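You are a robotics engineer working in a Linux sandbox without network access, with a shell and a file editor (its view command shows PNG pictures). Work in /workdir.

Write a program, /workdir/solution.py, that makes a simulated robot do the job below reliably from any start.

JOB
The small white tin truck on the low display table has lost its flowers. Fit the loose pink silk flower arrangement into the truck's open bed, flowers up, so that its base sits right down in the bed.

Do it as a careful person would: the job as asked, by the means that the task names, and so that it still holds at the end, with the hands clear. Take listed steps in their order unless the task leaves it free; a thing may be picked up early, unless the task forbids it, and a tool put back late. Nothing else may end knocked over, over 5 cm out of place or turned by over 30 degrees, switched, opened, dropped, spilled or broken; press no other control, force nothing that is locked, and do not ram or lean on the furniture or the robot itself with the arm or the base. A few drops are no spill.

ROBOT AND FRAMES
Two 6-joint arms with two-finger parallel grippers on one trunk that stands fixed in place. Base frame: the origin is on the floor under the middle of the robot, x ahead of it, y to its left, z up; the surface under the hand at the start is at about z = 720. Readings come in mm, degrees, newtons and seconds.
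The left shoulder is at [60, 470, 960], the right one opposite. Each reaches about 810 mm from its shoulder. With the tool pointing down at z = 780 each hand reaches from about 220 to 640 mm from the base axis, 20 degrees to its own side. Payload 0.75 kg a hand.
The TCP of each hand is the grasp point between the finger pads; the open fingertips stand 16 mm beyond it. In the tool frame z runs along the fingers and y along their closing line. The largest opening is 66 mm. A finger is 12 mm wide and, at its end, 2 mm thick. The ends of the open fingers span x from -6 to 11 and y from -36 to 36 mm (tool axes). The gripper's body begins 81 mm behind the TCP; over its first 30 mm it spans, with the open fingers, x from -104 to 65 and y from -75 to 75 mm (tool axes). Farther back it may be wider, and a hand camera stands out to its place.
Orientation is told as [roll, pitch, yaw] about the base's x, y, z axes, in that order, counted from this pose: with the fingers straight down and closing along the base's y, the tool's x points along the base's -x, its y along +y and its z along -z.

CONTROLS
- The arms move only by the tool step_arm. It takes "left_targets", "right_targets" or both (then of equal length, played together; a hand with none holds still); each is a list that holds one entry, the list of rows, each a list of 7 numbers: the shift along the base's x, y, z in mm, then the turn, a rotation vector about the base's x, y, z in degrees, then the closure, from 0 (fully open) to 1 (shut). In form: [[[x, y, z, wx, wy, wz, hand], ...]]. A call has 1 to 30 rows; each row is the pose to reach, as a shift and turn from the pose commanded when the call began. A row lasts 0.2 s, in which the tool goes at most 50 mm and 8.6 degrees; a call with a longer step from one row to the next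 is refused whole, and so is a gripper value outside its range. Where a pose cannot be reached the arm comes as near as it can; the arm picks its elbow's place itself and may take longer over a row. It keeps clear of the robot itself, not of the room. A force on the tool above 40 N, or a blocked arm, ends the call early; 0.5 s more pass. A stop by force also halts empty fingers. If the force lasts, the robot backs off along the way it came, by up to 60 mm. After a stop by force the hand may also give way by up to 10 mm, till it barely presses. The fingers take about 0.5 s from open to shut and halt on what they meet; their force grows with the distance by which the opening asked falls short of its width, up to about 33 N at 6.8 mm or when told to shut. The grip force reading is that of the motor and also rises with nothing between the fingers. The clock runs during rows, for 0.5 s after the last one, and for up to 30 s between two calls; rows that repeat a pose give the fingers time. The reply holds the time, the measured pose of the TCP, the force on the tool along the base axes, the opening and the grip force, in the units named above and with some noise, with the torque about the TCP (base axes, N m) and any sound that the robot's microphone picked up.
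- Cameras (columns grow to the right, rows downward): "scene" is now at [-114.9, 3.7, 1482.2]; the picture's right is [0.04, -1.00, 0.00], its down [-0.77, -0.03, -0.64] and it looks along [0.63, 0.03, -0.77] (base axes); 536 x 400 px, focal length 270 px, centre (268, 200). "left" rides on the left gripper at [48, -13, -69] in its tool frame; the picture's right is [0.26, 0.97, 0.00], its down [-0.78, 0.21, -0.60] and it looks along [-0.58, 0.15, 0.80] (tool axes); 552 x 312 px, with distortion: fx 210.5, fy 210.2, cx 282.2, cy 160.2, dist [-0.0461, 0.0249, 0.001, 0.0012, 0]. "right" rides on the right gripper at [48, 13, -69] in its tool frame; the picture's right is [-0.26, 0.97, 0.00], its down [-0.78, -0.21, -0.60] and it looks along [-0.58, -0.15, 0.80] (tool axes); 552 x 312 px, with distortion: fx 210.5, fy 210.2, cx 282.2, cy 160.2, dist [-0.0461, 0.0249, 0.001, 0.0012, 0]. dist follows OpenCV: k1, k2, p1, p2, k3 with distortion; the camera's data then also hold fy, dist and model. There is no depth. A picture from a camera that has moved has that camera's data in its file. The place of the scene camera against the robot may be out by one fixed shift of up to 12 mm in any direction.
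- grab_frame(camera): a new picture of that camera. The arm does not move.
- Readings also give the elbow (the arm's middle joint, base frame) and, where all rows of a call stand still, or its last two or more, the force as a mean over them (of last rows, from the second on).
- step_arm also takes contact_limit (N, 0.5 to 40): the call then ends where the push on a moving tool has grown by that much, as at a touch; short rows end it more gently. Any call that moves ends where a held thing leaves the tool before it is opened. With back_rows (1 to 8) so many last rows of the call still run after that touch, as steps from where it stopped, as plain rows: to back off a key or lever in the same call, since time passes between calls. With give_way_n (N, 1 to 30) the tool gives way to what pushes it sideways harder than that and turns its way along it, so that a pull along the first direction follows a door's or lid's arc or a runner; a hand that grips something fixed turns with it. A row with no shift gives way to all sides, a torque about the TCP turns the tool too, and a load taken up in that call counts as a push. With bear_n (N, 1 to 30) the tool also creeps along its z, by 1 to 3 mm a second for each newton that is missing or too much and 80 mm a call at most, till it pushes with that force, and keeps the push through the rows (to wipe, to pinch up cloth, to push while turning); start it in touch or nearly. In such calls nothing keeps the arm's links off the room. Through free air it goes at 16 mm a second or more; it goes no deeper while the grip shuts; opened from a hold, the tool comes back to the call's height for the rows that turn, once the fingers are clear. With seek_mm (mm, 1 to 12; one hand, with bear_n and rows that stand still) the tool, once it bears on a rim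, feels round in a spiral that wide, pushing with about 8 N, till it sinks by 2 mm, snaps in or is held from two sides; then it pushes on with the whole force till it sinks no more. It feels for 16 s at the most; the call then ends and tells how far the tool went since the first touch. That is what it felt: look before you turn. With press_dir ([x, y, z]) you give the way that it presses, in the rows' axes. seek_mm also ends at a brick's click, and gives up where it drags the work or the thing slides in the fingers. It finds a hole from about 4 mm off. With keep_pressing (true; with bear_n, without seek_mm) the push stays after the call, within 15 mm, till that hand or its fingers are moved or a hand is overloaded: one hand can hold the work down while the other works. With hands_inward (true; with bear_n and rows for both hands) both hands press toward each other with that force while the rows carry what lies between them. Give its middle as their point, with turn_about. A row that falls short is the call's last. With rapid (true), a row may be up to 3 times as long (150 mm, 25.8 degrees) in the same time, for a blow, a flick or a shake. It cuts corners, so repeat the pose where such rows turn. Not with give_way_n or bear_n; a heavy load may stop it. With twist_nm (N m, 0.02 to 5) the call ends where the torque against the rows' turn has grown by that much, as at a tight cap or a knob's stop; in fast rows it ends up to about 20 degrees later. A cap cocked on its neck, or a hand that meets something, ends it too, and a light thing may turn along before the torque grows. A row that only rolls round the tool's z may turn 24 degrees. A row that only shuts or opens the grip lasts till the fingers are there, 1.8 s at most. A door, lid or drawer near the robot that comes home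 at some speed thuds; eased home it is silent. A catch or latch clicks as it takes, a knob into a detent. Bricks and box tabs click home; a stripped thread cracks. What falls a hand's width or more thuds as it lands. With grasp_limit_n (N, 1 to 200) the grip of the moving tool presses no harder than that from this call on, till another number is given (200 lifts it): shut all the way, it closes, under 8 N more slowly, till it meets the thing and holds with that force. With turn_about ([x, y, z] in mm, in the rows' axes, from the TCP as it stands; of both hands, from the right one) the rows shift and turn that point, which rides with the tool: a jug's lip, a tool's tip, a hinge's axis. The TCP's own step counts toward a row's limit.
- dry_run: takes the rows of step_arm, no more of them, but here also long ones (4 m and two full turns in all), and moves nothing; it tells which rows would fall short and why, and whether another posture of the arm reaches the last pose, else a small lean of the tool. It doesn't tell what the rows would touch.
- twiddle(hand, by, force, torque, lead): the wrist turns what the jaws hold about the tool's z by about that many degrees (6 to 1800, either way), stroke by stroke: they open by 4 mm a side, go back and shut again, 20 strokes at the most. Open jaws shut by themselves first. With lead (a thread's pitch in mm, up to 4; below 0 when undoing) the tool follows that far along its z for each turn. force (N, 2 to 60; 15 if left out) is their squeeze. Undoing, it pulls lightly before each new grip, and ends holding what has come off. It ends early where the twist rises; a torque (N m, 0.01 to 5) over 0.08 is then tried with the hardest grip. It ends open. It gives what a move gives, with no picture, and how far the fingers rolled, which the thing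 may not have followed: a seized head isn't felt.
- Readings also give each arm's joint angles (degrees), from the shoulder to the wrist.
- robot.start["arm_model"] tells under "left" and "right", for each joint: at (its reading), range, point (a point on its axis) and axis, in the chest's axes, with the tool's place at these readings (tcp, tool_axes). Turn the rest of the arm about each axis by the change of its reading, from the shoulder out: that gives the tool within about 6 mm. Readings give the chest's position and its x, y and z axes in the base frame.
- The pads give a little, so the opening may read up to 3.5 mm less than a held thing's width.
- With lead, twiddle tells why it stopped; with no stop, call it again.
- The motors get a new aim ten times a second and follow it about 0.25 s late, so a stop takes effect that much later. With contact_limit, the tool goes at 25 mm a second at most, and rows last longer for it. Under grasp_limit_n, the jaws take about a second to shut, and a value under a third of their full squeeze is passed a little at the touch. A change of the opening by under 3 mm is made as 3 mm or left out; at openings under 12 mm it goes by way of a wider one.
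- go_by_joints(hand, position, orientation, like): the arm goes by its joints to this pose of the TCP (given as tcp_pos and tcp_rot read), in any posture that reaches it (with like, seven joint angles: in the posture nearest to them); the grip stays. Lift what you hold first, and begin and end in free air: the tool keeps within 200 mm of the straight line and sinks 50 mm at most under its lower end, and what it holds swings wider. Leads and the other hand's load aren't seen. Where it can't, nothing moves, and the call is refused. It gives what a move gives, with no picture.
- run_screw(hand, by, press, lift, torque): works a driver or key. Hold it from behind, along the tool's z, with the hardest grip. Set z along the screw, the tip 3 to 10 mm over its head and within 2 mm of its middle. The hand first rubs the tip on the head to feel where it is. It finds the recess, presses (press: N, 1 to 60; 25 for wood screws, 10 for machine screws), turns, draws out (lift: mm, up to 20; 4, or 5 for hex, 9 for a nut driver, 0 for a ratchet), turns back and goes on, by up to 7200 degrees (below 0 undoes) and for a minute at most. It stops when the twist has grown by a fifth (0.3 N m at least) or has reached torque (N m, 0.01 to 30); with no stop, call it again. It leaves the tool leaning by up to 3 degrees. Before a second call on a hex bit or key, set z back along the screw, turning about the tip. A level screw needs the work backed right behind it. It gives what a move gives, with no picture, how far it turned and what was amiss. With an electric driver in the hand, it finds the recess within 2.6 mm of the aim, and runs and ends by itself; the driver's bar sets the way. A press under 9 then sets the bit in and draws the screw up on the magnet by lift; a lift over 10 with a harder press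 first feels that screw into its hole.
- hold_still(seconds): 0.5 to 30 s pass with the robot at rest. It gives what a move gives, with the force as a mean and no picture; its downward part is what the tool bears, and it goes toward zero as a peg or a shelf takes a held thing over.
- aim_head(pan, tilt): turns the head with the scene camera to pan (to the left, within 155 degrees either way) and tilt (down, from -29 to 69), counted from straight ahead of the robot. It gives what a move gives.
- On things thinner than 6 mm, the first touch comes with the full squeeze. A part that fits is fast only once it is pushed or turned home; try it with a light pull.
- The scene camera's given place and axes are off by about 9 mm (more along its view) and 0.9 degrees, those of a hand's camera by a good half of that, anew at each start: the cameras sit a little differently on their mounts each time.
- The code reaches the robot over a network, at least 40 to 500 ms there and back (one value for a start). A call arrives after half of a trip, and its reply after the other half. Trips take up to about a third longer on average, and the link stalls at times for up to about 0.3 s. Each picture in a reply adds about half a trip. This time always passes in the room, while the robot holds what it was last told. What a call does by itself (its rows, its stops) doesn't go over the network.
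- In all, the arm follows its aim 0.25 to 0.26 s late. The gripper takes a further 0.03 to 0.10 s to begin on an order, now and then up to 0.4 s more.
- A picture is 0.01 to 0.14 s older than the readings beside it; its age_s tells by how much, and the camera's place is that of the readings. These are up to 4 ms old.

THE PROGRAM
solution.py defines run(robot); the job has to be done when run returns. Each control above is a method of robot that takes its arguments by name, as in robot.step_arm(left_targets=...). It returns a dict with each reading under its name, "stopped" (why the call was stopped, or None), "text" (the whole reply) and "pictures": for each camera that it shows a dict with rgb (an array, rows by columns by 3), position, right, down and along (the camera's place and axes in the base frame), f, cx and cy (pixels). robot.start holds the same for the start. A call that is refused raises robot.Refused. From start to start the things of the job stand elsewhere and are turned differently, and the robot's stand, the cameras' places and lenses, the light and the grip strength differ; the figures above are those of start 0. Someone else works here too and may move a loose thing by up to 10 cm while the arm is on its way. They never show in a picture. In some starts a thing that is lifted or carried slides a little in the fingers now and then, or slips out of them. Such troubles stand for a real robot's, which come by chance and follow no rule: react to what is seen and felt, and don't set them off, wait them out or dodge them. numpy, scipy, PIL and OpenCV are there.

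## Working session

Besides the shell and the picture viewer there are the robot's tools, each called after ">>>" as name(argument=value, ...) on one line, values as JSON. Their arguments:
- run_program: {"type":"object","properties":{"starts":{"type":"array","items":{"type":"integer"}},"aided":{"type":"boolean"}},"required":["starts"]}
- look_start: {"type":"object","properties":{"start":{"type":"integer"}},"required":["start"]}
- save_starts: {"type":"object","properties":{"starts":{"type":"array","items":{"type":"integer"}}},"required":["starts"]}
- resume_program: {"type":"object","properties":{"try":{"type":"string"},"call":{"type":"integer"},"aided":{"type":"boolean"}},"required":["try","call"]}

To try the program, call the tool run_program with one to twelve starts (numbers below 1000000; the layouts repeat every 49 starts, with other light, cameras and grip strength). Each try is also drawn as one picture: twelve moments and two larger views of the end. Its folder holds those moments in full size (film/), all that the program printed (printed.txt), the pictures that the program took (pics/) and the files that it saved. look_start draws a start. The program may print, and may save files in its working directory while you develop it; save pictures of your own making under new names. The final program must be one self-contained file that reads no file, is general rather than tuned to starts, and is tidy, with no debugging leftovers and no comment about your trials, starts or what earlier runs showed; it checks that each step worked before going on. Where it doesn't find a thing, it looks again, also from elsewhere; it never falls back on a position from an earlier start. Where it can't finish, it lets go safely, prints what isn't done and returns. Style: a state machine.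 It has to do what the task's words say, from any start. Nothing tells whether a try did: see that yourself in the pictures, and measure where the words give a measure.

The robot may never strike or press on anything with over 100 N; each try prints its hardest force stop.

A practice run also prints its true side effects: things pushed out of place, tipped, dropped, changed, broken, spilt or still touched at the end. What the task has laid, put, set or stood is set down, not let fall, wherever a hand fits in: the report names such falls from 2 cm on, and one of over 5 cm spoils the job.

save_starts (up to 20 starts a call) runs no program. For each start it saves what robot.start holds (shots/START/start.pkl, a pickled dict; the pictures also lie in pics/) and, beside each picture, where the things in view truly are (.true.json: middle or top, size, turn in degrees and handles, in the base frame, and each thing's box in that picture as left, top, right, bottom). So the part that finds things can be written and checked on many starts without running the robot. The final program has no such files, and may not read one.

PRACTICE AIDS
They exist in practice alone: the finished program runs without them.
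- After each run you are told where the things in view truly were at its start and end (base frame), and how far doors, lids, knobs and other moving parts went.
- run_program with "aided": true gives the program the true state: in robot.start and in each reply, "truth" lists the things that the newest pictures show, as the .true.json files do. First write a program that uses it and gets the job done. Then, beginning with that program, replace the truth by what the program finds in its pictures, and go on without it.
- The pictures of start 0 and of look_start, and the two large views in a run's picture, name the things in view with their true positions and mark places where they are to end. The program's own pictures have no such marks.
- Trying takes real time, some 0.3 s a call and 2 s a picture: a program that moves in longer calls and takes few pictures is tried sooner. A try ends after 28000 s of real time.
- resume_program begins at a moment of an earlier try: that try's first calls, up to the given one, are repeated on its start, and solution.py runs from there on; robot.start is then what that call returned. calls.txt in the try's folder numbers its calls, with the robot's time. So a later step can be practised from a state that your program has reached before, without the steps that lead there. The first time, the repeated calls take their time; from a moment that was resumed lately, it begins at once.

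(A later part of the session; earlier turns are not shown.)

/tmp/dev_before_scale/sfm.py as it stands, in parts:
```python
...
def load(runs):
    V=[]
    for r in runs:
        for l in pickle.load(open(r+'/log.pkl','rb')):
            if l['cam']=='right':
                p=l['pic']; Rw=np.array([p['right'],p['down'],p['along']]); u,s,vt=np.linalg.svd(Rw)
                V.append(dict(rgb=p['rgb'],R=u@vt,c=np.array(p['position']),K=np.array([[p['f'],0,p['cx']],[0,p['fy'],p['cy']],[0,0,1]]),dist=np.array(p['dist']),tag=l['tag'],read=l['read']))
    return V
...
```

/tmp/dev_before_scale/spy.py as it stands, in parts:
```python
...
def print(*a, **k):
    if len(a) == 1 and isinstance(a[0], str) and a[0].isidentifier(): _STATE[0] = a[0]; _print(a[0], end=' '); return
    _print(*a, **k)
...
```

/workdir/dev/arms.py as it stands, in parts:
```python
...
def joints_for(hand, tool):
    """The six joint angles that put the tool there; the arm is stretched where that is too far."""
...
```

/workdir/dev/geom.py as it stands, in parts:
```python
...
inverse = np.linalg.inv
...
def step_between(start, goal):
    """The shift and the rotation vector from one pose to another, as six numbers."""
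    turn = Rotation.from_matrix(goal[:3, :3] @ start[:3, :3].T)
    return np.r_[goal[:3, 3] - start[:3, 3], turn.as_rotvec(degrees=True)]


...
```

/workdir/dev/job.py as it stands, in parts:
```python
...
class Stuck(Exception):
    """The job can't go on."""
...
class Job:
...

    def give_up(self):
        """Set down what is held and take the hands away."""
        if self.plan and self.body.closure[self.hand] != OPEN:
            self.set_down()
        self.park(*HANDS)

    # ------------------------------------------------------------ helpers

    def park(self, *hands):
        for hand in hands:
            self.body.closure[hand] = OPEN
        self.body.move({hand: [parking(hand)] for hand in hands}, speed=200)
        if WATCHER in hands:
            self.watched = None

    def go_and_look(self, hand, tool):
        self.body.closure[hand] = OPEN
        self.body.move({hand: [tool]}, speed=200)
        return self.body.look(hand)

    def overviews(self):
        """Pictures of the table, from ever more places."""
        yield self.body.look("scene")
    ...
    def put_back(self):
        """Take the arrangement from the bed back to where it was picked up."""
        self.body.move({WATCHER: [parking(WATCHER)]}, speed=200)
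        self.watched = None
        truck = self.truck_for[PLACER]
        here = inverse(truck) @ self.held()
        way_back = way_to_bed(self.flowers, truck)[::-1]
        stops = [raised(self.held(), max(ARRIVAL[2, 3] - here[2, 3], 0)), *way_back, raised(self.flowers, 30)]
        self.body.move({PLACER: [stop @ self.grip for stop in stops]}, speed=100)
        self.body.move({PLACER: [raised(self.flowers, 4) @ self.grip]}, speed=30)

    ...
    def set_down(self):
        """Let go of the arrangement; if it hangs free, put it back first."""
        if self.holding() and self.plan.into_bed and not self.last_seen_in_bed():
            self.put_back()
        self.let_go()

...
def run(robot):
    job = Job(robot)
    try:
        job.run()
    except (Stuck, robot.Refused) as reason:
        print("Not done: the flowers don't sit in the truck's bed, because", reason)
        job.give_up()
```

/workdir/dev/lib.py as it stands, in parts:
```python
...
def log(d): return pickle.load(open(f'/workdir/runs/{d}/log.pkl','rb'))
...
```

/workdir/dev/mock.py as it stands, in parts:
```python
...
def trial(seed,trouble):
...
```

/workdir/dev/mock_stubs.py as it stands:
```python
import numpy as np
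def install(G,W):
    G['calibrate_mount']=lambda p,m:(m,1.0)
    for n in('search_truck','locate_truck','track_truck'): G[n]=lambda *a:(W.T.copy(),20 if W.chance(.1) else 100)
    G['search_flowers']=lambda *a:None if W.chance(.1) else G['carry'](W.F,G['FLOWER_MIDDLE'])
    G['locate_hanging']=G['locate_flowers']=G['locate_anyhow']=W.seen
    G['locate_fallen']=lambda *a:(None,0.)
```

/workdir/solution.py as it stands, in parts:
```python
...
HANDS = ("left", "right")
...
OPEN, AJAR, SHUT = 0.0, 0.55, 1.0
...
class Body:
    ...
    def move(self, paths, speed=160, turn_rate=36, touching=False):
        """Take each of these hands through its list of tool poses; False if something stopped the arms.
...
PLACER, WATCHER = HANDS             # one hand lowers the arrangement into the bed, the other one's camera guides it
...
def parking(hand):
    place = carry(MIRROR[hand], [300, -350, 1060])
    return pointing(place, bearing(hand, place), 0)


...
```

```bash
cd /workdir; python3 dev/summ.py 062; sed -n '1,/^align/p' runs/062_start243/trace.txt | cut -c1-420; grep -n STOP runs/062_start243/trace.txt | cut -c1-200; python3 - <<'E'
import pickle,numpy as np,sys
sys.path.insert(0,'/workdir/dev')
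from lib import *
np.set_printoptions(suppress=True,linewidth=200)
for m in pickle.load(open('runs/062_start243/moves.pkl','rb')):
    if not m['ok']: print(m['state'],m['hand'],m['time'],'start',m['start'][:3,3].round(),'end',m['end'][:3,3].round(),'goal',m['goals'][-1][:3,3].round(),'J',joints_for(m['hand'],m['end']).round(),'Jgoal',joints_for(m['hand'],m['goals'][-1]).round(),m['f0'],m['f1'])
E
sed -n '/^align/,/^sight/p' runs/062_start186/trace.txt | grep -v '^ *$' | cut -c1-220
```

```text
179 S T l a g8.5 st l l a g8.5 ^ A3 d E t n W2(69/-1/-0) LOW3(56/0/-1) I1(34/1/-1) OK B (5, 3, -1)
180 S T l a g8.2 st l l a g8.2 ^ ! REC S T l l a g8.5 ^ A2 d E A2 d E t n W2(70/-2/-0) E LOW1(68/-0/2) I1(69/-0/2) P1(34/0/-0) I1(34/-0/0) OK B (9, 4, -1)
181 S T l a g8.4 st l l a g8.4 ^ A2 d E t n W2(72/-0/-1) E LOW3(55/-0/-0) I1(55/-0/-0) P1(27/-2/-1) I1(28/-2/-0) OK B (6, 4, -1)
182 S T l a g0.0 a a g8.4 st l l a g8.4 ^ A2 d E t n W2(70/-1/-0) E LOW1(68/-1/2) I1(31/-0/-0) OK B (10, 2, 0)
183 S T l a g8.5 st l l a g8.3 ^ A4 d E t n2 W2(66/2/-1) LOW4(33/-1/-1) I1(28/-2/0) OK B (6, 4, -1)
184 S T l a g8.6 st l l a g8.6 ^ A2 d E A3 E A2 d E t n W3(68/-0/-2) LOW2(60/-0/-4) I1(58/-1/-4) P1(33/0/-0) I1(33/0/-0) OK B (7, 7, -2)
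185 S T l a g8.4 st l l a g8.4 ^ A3 d E t n3 W2(62/-0/-0) LOW2(51/1/-1) I1(50/1/-2) P1(32/0/-0) I1(32/0/-1) OK B (-6, 12, -3)
186 S T l a g8.4 st REC S T l l a g8.4 ^ A2 d E t E t n3 W3(70/1/0) E LOW1(69/1/1) I1(30/-0/-1) OK B (9, 12, -3)
187 S T l a g8.5 st l l a g8.5 ^ A2 d E A2 d E t n W3(68/-1/-2) LOW1(66/-0/-2) I1(66/-0/-2) P1(33/1/-0) I1(33/1/-0) OK B (7, 7, -2)
188 S T l a g8.5 st l l a g8.5 ^ REC S T l l a g8.5 ^ A2 d E t n W2(68/-2/-1) LOW4(48/-1/-0) I1(34/-0/0) OK B (5, 3, -1)
189 S T l a g8.3 st! REC S T l a2 a g8.3 st l l a g8.6 ^ ! REC S T l l a g8.3 ^ A3 d E t n W2(66/-1/-4) LOW I1(66/-1/-4) P1(32/0/-0) I1(32/-0/-0) OK B (-3, 8, -2)
243 S2 T!F l3!F S T l a g8.6 st l a g8.5 ^ A2 d E t n W3(71/-3/-5) E t n W3(67/-2/-3) LOW I1(66/-3/-4) P4(30/-1/0)!F I1(33/1/-1) OK B (-2, 14, -2)

survey@0 #0s #1s true [-183 -218 0] y6 t0 B[260 401 751 45] 
sight_truck@9 #2r [STOP: stopped in row 3 (right hand): the force on the tool passed its limit at 40 N (the reading] #3l 
look@29 [STOP: stopped in row 7 (right hand): the force on the tool passed its limit at 40 N (the reading] #4l F0.0 #5l F4.2 #6l F4.2 D-11.1 D0.0 D11.3 true [-183 -218 0] y6 t0 B[260 401 751 45] 
survey@36 #7s true [-183 -218 0] y6 t0 B[260 401 751 45] 
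sight_truck@48 #8r #9l 
look@63 #10l F10.4 true [-183 -218 0] y6 t0 B[260 401 751 45] 
choose@68 left False -19 10 
approach@68 #11l H10.6 true [-183 -218 0] y6 t0 B[260 401 751 45] 
grasp@73 gap 8.6 
stage@78 g8.5> 
look@86 #12l F14.5 true [-74 -180 0] y0 t0 B[260 401 751 45] 
choose@90 left True -19 10 
approach@95 #13l H12.2 true [-74 -180 0] y0 t0 B[260 401 751 45] 
grasp@98 gap 8.5 
lift@104 gap 8.3 
carry_over@105 gap 8.3 
align@108 #14r T110 H9.6 [-25.7 -0.3 126.2 -1.3 0.1 0.4] RL[127 125] true [-26 1 126] B[260 401 45] g8.3 
3:sight_truck@9 #2r [STOP: stopped in row 3 (right hand): the force on the tool passed its limit at 40 N (the reading] #3l 
4:look@29 [STOP: stopped in row 7 (right hand): the force on the tool passed its limit at 40 N (the reading] #4l F0.0 #5l F4.2 #6l F4.2 D-11.1 D0.0 D11.3 true [-183 -218 0] y6 t0 B[260 401 751 45] 
47:    [STOP: stopped in row 7 (left hand): the force on the tool passed its limit at 40 N (the readings] e[8 -2 18] fz-2 #31r T76 H9.1 H9.1 [-2.2 -0.1 44.1 0.5 2.9 0.0] RL[44 45] true [-2 0 44] B[252
48:    [STOP: stopped in row 6 (left hand): the force on the tool passed its limit at 40 N (the readings] e[11 -1 20] fz-0 #32r T70 H9.5 H9.5 [-2.8 -0.6 41.5 0.4 3.4 0.3] RL[42 42] true [-2 -1 42] B[2
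49:    [STOP: stopped in row 10 (left hand): the force on the tool passed its limit at 40 N (the reading] e[8 -1 11] fz4 #33r T62 H10.4 H10.5 [1.3 -1.7 30.5 -1.0 0.2 0.0] RL[31 30] true [1 -1 31] B[25
sight_truck right 24.7 start [227. 234. 923.] end [230. 213. 911.] goal [ 300. -350. 1060.] J [76. 53. 43. -2. 43.  3.] Jgoal [ 28. -18. 109.  -2.  87.  -0.] [-9.3, -38.0, -3.6] [-7.3, -32.7, -2.5]
look left 32.4 start [ 142.  447. 1001.] end [208. 290. 962.] goal [268. 134. 931.] J [ 59. -25. 135. -10.  64.  27.] Jgoal [ 57.  11. 101.   2.  67.   3.] [2.8, -4.3, 6.5] [5.5, -9.5, 0.0]
press left 207.6 start [254. 402. 914.] end [258. 401. 911.] goal [249. 403. 893.] J [ 26. -28. 147. -10.  51.  57.] Jgoal [ 26. -25. 149.  -9.  49.  57.] [3.1, -1.8, 16.9] [3.2, 0.0, -2.4]
press left 213.8 start [258. 401. 911.] end [260. 402. 908.] goal [249. 403. 888.] J [ 26. -28. 148. -10.  50.  56.] Jgoal [ 26. -25. 150.  -9.  48.  57.] [3.2, 0.0, -2.4] [-0.9, 2.6, -0.5]
press left 221.3 start [260. 402. 908.] end [258. 402. 896.] goal [249. 403. 886.] J [ 26. -26. 149. -10.  48.  57.] Jgoal [ 26. -24. 150.  -9.  47.  57.] [-0.9, 2.6, -0.5] [-1.2, 5.1, 4.0]
align@86 #11r T93 H13.1 [-38.1 10.8 112.8 8.2 7.4 -0.8] RL[109 119] true [-38 12 111] B[467 50 0] g7.4 
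    e[-2 1 0] fz2 #12r T111 H12.9 [-0.1 -1.2 103.9 1.3 -0.6 -0.8] RL[103 105] true [-0 -1 103] B[467 50 0] g7.4 
descend@93 e[-0 1 2] fz5 #13r T107 H15.1 [0.7 -1.4 96.5 0.3 -0.0 0.0] RL[96 97] true [1 -0 94] B[467 50 0] g7.4 
enter@99 >-2,81,-1.5 e[0 1 1] fz-1 #14r T101 H13.5 [-0.3 -2.1 80.5 -2.3 0.6 1.0] RL[82 79] true [1 -2 80] B[467 50 0] g7.4 
tip_in@105 >-6,73,-4.3 e[-0 -0 1] fz-2 #15r T102 H16.5 [-0.2 -0.8 74.5 -1.5 -0.7 1.0] RL[75 74] true [1 -1 74] B[468 50 0] g7.1 
enter@110 >-2,81,-1.5 e[1 -1 2] fz-12 #16r T105 H16.1 [1.3 -2.2 83.4 -1.1 -0.4 0.6] RL[84 83] true [3 -1 82] B[468 50 0] g7.1 
tip_in@116 >-6,73,-4.3 e[0 1 -0] fz-2 #17r T103 H16.4 [-2.6 -2.5 73.3 -2.2 0.2 0.9] RL[75 72] true [-1 -2 71] B[468 50 0] g7.1 
lean@121 >4,72,-4.5 e[-1 -1 1] fz-2 #18r T106 H14.9 [-1.7 -2.4 73.3 -6.1 -0.2 -1.4] RL[77 69] true [-1 -0 72] B[468 50 0] g7.1 
    >4,72,-4.5 e[0 -1 2] fz-2 #19r T112 H15.3 [-0.7 -1.1 72.4 -5.7 0.2 -1.3] RL[76 69] true [1 -1 71] B[468 51 0] g7.1 
    >4,71,-4.5 e[-1 -1 2] fz-2 #20r T111 H13.6 [-1.7 -2.7 73.0 -5.4 0.4 0.3] RL[77 70] true [-2 -3 72] B[468 54 -1] g7.1 
wedge@136 >6,70,0.3 e[1 -0 3] fz-3 #21r T101 H15.1 [-2.9 -1.2 71.7 -1.7 1.1 0.7] RL[73 71] true [-1 0 70] B[468 55 -2] g7.1 
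    >6,70,0.8 e[-0 -1 2] fz-2 #22r T106 H15.2 [-2.0 -0.5 70.1 -1.8 0.4 0.5] RL[71 69] true [-1 -0 70] B[468 56 -2] g7.1 
    >4,65,0.3 e[-0 -1 3] fz-2 #23r T100 H15.3 [-3.6 -1.5 70.2 0.9 0.0 0.3] RL[70 71] true [-2 0 68] B[470 58 -2] g7.1 
enter@149 >-2,81,-1.5 e[-1 1 -5] fz-3 #24r T107 H13.4 [-2.4 -0.9 70.5 -0.6 -1.7 0.3] RL[71 70] true [1 0 74] B[468 60 -3] g7.1 
lower@154 >0,59,0.0 e[2 -0 5] fz-1 #25r T105 H15.6 [-1.9 -0.3 68.6 0.7 0.6 0.3] RL[68 69] true [-1 0 68] B[475 62 -3] g7.1 
    e[1 -0 -0] fz1 g7.1> e[1 -1 1] fz-9 
inspect@166 #26r T63 H15.4 H15.4 H4.0 H15.4 [0.1 1.7 30.3 -0.4 -0.6 -0.2] RL[30 30] true [-0 -0 32] B[476 62 -3] g66.0 
finish@166 
```

```bash
cd /workdir/dev; python3 - <<'E'
s=open('job.py').read()
old=s[s.index('    def give_up(self):'):s.index('    def go_and_look(')]
new='''    def give_up(self):
        """Set down what is held and take the hands away."""
        if self.plan and self.body.closure[self.hand] != OPEN:
            self.set_down()
        self.withdraw(*HANDS)

    # ------------------------------------------------------------ helpers

    def withdraw(self, *hands):
        """Take these hands out of the way; False if they are stopped every time, as friction may do now and then."""
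        for hand in hands:
            self.body.closure[hand] = OPEN
        if WATCHER in hands:
            self.watched = None
        paths = {hand: [parking(hand)] for hand in hands}
        return any(self.body.move(paths, speed=speed) for speed in (200, 150, 100, 60, 40))

    def park(self, *hands):
        if not self.withdraw(*hands):
            raise Stuck("an arm is blocked")

'''
s=s.replace(old,new)
s=s.replace('''        self.body.move({WATCHER: [parking(WATCHER)]}, speed=200)
        self.watched = None
''','''        self.withdraw(WATCHER)
''')
s=s.replace('''        print("Not done: the flowers don't sit in the truck's bed, because", reason)
''','''        print("Not done: fitting the flowers into the truck's bed, because", reason)
''')
open('job.py','w').write(s)
E
sh build.sh spy.py; python3 mock.py 0 20 1 | tail -2; sh build.sh; cd ..; awk 'length>120' solution.py; wc solution.py; grep -n -i "start\b\|trial\|debug\|print(" solution.py; cat dev/fing.py
```

```text
Not done: fitting the flowers into the truck's bed, because the step 'inspect' keeps failing
{'survey': 24, 'sight_truck': 24, 'look': 60, 'choose': 60, 'approach': 87, 'grasp': 87, 'stage': 20, 'lift': 33, 'carry_over': 21, 'align': 26, 'descend': 25, 'enter': 45, 'tip_in': 35, 'lean': 35, 'wedge': 31, 'lower': 22, 'inspect': 59, 'press': 26, 'finish': 19, 'recover': 16}
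 1419  8775 70489 solution.py
55:def step_between(start, goal):
57:    turn = Rotation.from_matrix(goal[:3, :3] @ start[:3, :3].T)
58:    return np.r_[goal[:3, 3] - start[:3, 3], turn.as_rotvec(degrees=True)]
638:def row_steps(start, goal):
640:    shift, turn = np.split(step_between(start, goal), 2)
642:    return [pose(start[:3, 3] + share * shift, pose(turn=share * turn)[:3, :3] @ start[:3, :3])
654:        self.reading = robot.start
660:            picture = robot.start["pictures"][hand]
827:    start = inverse(truck) @ flowers
828:    (x, y, z), yaw, height = start[:3, 3], yaw_of(start), ARRIVAL[2, 3]
837:    start = inverse(truck) @ flowers
838:    if abs(yaw_of(start)) > 55 or start[0, 3] > 60 or size(start[:2, 3]) > farthest:
1341:        start = self.drift[1, 3]
1347:            if self.drift[1, 3] > start + 1.5 and left < ARCH_TOP - 3.5:
1387:        truck, start = self.truck_for[PLACER], self.seen[2, 3]
1394:            body.move({PLACER: [raised(top, max(height - 16, BED_FLOOR - 7) - start)]}, speed=15, touching=True)
1418:        print("Not done: fitting the flowers into the truck's bed, because", reason)


# ---------------------------------------------------------------- the fingers in the hand's picture

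# Outline of an open finger's end in the tool frame; the other finger is its mirror image in y.
FINGER = np.array([[13.6, 41.4, -5.0], [10.7, 32.2, 12.2], [0.9, 31.9, 11.7], [-5.2, 33.6, -5.0]])


def outline(corners, count=10):
    """Points along a chain of corners, and the chain's direction at each."""
    along = np.linspace(0.15, 0.85, count)[:, None]
    points = [a + along * (b - a) for a, b in zip(corners[:-1], corners[1:])]
    return np.concatenate(points), np.repeat(unit(np.diff(corners, axis=0)), count, axis=0)


def snap_to_steps(image, pixels, normals, reach):
    """The strongest rise of brightness along each normal: its pixel and its height."""
    steps = np.arange(-reach - 1.5, reach + 1.51, 0.25)
    profile = sample(image, pixels[:, None] + steps[:, None] * normals[:, None])
    rise, steps = profile[:, 6:] - profile[:, :-6], steps[3:-3]
    top = rise.max(1, keepdims=True)
    weight = np.maximum(rise - 0.6 * top, 0) * (np.abs(steps - steps[rise.argmax(1), None]) < 1.6) + 1e-9
    return pixels + normals * ((weight * steps).sum(1) / weight.sum(1))[:, None], top[:, 0]


def calibrate_mount(picture, mount):
    """The camera's pose in the tool frame, from the open fingers' outline, and the share of it that is seen."""
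    view = View(picture, mount)
    sides = outline(FINGER[::-1]), outline(FINGER * [1, -1, 1])
    points, tangents = (np.concatenate(part) for part in zip(*sides))
    shifts = np.array(list(itertools.product(np.arange(-18, 18.1, 1.2), repeat=3)))
    pixels, normals = across(view, points + shifts[:, None], tangents)
    contrast = sample(view.log_grey, pixels + 2 * normals) - sample(view.log_grey, pixels - 2 * normals)
    tool = pose(shifts[np.clip(contrast, -0.3, 0.6).sum(1).argmax()])
    for reach in (3, 2):
        pixels, normals = across(view, carry(tool, points), tangents)
        found, rise = snap_to_steps(view.rgb.mean(2), pixels, normals, reach)
        clear = rise > 10
        misfit = lambda f: ((view.project(carry(f, points)) - found) * normals).sum(1)[clear]
        tool = adjust(tool, np.zeros(3), misfit, [5, 5, 5, 0.1, 0.1, 0.1], 0.5)
    return inverse(tool) @ mount, np.sum(np.abs(misfit(tool)) < 1) / len(points)
```

```bash
cd /workdir/dev; sed -n 30,70p mock.py; for s in $(seq 0 19); do python3 mock.py $s $((s+1)) 1 2>&1 | grep -q "keeps failing" && echo seed $s; done
```

```text
            r=rows[-1]; T=s.tool[h]; s.tool[h]=pose(T[:3,3]+r[:3],pose(turn=r[3:6])[:3,:3]@T[:3,:3])
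            tip=carry(s.tool[h],[0,0,12])
            if r[6]<1:
                if s.held and s.held[0]==h: s.drop()
                s.gap[h]=66*(1-r[6])
            elif s.gap[h]>20:
                s.gap[h]=0
                if size(tip-carry(s.F,FERN))<25 and not s.chance(.2): s.gap[h]=7 if s.chance(.2) else 8.3; s.held=h,inverse(s.tool[h])@s.F
            if s.held and s.held[0]==h:
                s.F=s.tool[h]@s.held[1]
                if s.chance(.04): s.drop(); s.gap[h]=0; stop='left the tool'
            elif r[6]==1 and s.wedge and size(tip-carry(s.F,PUMPKIN_TOP))<25 and tip[2]<carry(s.F,PUMPKIN_TOP)[2]: s.F=s.T@pose([0,0,max(31,s.F[2,3]-735)])
        return s.reply(stop or ('force' if s.chance(.02) else None))
    def grab_frame(s,camera): return s.reply()
    def aim_head(s,**k): return s.reply()
    def hold_still(s,**k): return s.reply()
    def seen(s,*a):
        R=inverse(s.T)@s.F
        if s.held and size(R[:2,3])<30 and R[2,3]<72:
            if not s.wedge and R[2,3]<70 and not s.chance(.6): s.wedge=True
            if not s.wedge: R=pose([-1,0,72],(-2,0,0))
            elif R[2,3]<55 and s.chance(.5): R[2,3]=55
        if R[2,3]>76: s.wedge=False
        return s.T@R@pose(s.rng.normal(size=3)*.5),(3 if s.chance(.1) else 11)
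import mock_stubs
def trial(seed,trouble):
    W=World(seed,trouble); mock_stubs.install(G,W); jobs=[]
    init=Job.__init__
    def keep(self,r): init(self,r); jobs.append(self)
    Job.__init__=keep
    try: G['run'](W)
    except Exception: print('CRASH',seed); traceback.print_exc()
    Job.__init__=init
    return jobs[0].visits
if __name__=='__main__':
    tot=Counter()
    for seed in range(int(sys.argv[1]),int(sys.argv[2])): tot+=trial(seed,float(sys.argv[3]))
    print(dict(tot))
seed 19
```

```bash
cd /workdir/dev; cat mock_stubs.py; cat > /tmp/m19.py <<'E'
import sys; sys.path.insert(0,'/workdir/dev'); sys.argv=['x']
import mock, functools
from mock import *
for n in 'survey look choose approach grasp lift enter lower inspect press recover'.split():
    def wrap(fn,n=n):
        @functools.wraps(fn)
        def w(self):
            W=self.body.robot; print(n,step_between(np.eye(4),inverse(W.T)@W.F).round(),W.wedge,end=' | ')
            return fn(self)
        return w
    setattr(Job,n,wrap(getattr(Job,n)))
trial(19,1)
E
python3 /tmp/m19.py | tr '|' '\n' | tail -24
```

```text
import numpy as np
def install(G,W):
    G['calibrate_mount']=lambda p,m:(m,1.0)
    for n in('search_truck','locate_truck','track_truck'): G[n]=lambda *a:(W.T.copy(),20 if W.chance(.1) else 100)
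    G['search_flowers']=lambda *a:None if W.chance(.1) else G['carry'](W.F,G['FLOWER_MIDDLE'])
    G['locate_hanging']=G['locate_flowers']=G['locate_anyhow']=W.seen
    G['locate_fallen']=lambda *a:(None,0.)
 press [ 0.  0. 41.  0.  0.  0.] True 
 inspect [ 0.  0. 41.  0.  0.  0.] True 
 press [ 0.  0. 41.  0.  0.  0.] True 
 inspect [ 0.  0. 41.  0.  0.  0.] True 
 press [ 0.  0. 41.  0.  0.  0.] True 
 inspect [ 0.  0. 41.  0.  0.  0.] True 
 press [ 0.  0. 41.  0.  0.  0.] True 
 inspect [ 0.  0. 41.  0.  0.  0.] True 
 press [ 0.  0. 41.  0.  0.  0.] True 
 inspect [ 0.  0. 41.  0.  0.  0.] True 
 press [ 0.  0. 41.  0.  0.  0.] True 
 inspect [ 0.  0. 41.  0.  0.  0.] True 
 press [ 0.  0. 41.  0.  0.  0.] True 
 inspect [ 0.  0. 41.  0.  0.  0.] True 
 press [ 0.  0. 41.  0.  0.  0.] True 
 inspect [ 0.  0. 41.  0.  0.  0.] True 
 press [ 0.  0. 41.  0.  0.  0.] True 
 inspect [ 0.  0. 41.  0.  0.  0.] True 
 press [ 0.  0. 41.  0.  0.  0.] True 
 inspect [ 0.  0. 41.  0.  0.  0.] True 
 press [ 0.  0. 41.  0.  0.  0.] True 
 inspect [ 0.  0. 41.  0.  0.  0.] True 
 press [ 0.  0. 41.  0.  0.  0.] True 
 Not done: fitting the flowers into the truck's bed, because the step 'inspect' keeps failing
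```

```bash
cd /workdir/dev; sed -i "s/W.wedge,end/W.wedge,self.truck_for.get('left') is not None and step_between(W.T,self.truck_for['left']).round(),end/" /tmp/m19.py; python3 /tmp/m19.py | tr '|' '\n' | head -36 | tail -26; cat > tpress.py <<'E'
import sys,glob; sys.path.insert(0,'/workdir/dev')
from lib import *
X=[]
for d in sorted(sum((glob.glob('/workdir/runs/%s_start*'%p) for p in sys.argv[1:]),[])):
    try: L=log(d.split('/')[-1])
    except Exception: continue
    a=[l for l in L if l['tag']=='look' and l['cam']=='left']; b=[l for l in L if l['tag']=='inspect']
    if a and b: X.append(b[-1]['job']['truck_for']['left'][2,3]-a[-1]['job']['truck_for']['left'][2,3])
print(np.sort(X).round())
E
python3 tpress.py '04[34]' '05[789]' '06*'
```

```text
 choose [-109. -179.    0.    0.    0.  -15.] False [0. 0. 0. 0. 0. 0.] 
 approach [-109. -179.    0.    0.    0.  -15.] False [0. 0. 0. 0. 0. 0.] 
 grasp [-109. -179.    0.    0.    0.  -15.] False [0. 0. 0. 0. 0. 0.] 
 lift [-109. -179.    0.   -0.   -0.  -15.] False [0. 0. 0. 0. 0. 0.] 
 enter [ 2. -2. 93.  0.  0. -0.] False [-1. -1.  1. -0. -0.  0.] 
 enter [ 6. 25. 57.  0. -0.  4.] True [-1. -1.  0. -0.  0.  0.] 
 recover [ 0. -2. 68. -9. -4.  0.] False [ 1.  9. -1. -0. -0.  0.] 
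 inspect [ 0. -2. 68. -9. -4.  0.] False [ 1.  9. -1. -0. -0.  0.] 
 approach [ 0. -2. 68. -9. -4.  0.] False [ 1.  9. -1. -0. -0.  0.] 
 grasp [ 0. -2. 68. -9. -4.  0.] False [ 1.  9. -1. -0. -0.  0.] 
 approach [ 0. -2. 68. -9. -4.  0.] False [ 1.  9. -1. -0. -0.  0.] 
 grasp [ 0. -2. 68. -9. -4.  0.] False [ 1.  9. -1. -0. -0.  0.] 
 approach [ 0. -2. 68. -9. -4.  0.] False [ 1.  9. -1. -0. -0.  0.] 
 grasp [ 0. -2. 68. -9. -4.  0.] False [ 1.  9. -1. -0. -0.  0.] 
 lift [ 0. -2. 68. -9. -4.  0.] False [ 1.  9. -1. -0. -0.  0.] 
 enter [ 0. -2. 68. -9. -4.  0.] True [ 1.  0. -0. -0.  0.  0.] 
 lower [ 6. 20. 63. -2. -0.  3.] True [ 1. -0. -1. -0.  0. -0.] 
 inspect [ 0.  0. 41.  0.  0.  0.] True [  1.   0. -15.  -0.   0.  -0.] 
 press [ 0.  0. 41.  0.  0.  0.] True [  1.   0. -15.  -0.   0.  -0.] 
 inspect [ 0.  0. 41.  0.  0.  0.] True [  1.   0. -15.  -0.   0.  -0.] 
 press [ 0.  0. 41.  0.  0.  0.] True [  1.   0. -15.  -0.   0.  -0.] 
 inspect [ 0.  0. 41.  0.  0.  0.] True [  1.   0. -15.  -0.   0.  -0.] 
 press [ 0.  0. 41.  0.  0.  0.] True [  1.   0. -15.  -0.   0.  -0.] 
 inspect [ 0.  0. 41.  0.  0.  0.] True [  1.   0. -15.  -0.   0.  -0.] 
 press [ 0.  0. 41.  0.  0.  0.] True [  1.   0. -15.  -0.   0.  -0.] 
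 inspect [ 0.  0. 41.  0.  0.  0.] True [  1.   0. -15.  -0.   0.  -0.] 
[-6. -5. -5. -5. -5. -5. -5. -5. -4. -4. -4. -4. -4. -4. -4. -4. -4. -4. -4. -3. -3. -3. -3. -3. -3. -3. -2. -2. -2. -2. -2. -2. -2. -1. -1. -1. -1. -1. -1. -1. -1. -0. -0. -0. -0. -0.  0.  0.  0.
  0.  0.  0.  0.  0.  0.  1.  1.  1.  1.  1.  1.  1.  1.  2.  2.  2.  2.  2.  2.  3.  3.  4.  5.  5.  6.  6.  8.  8.  8. 10.]
```

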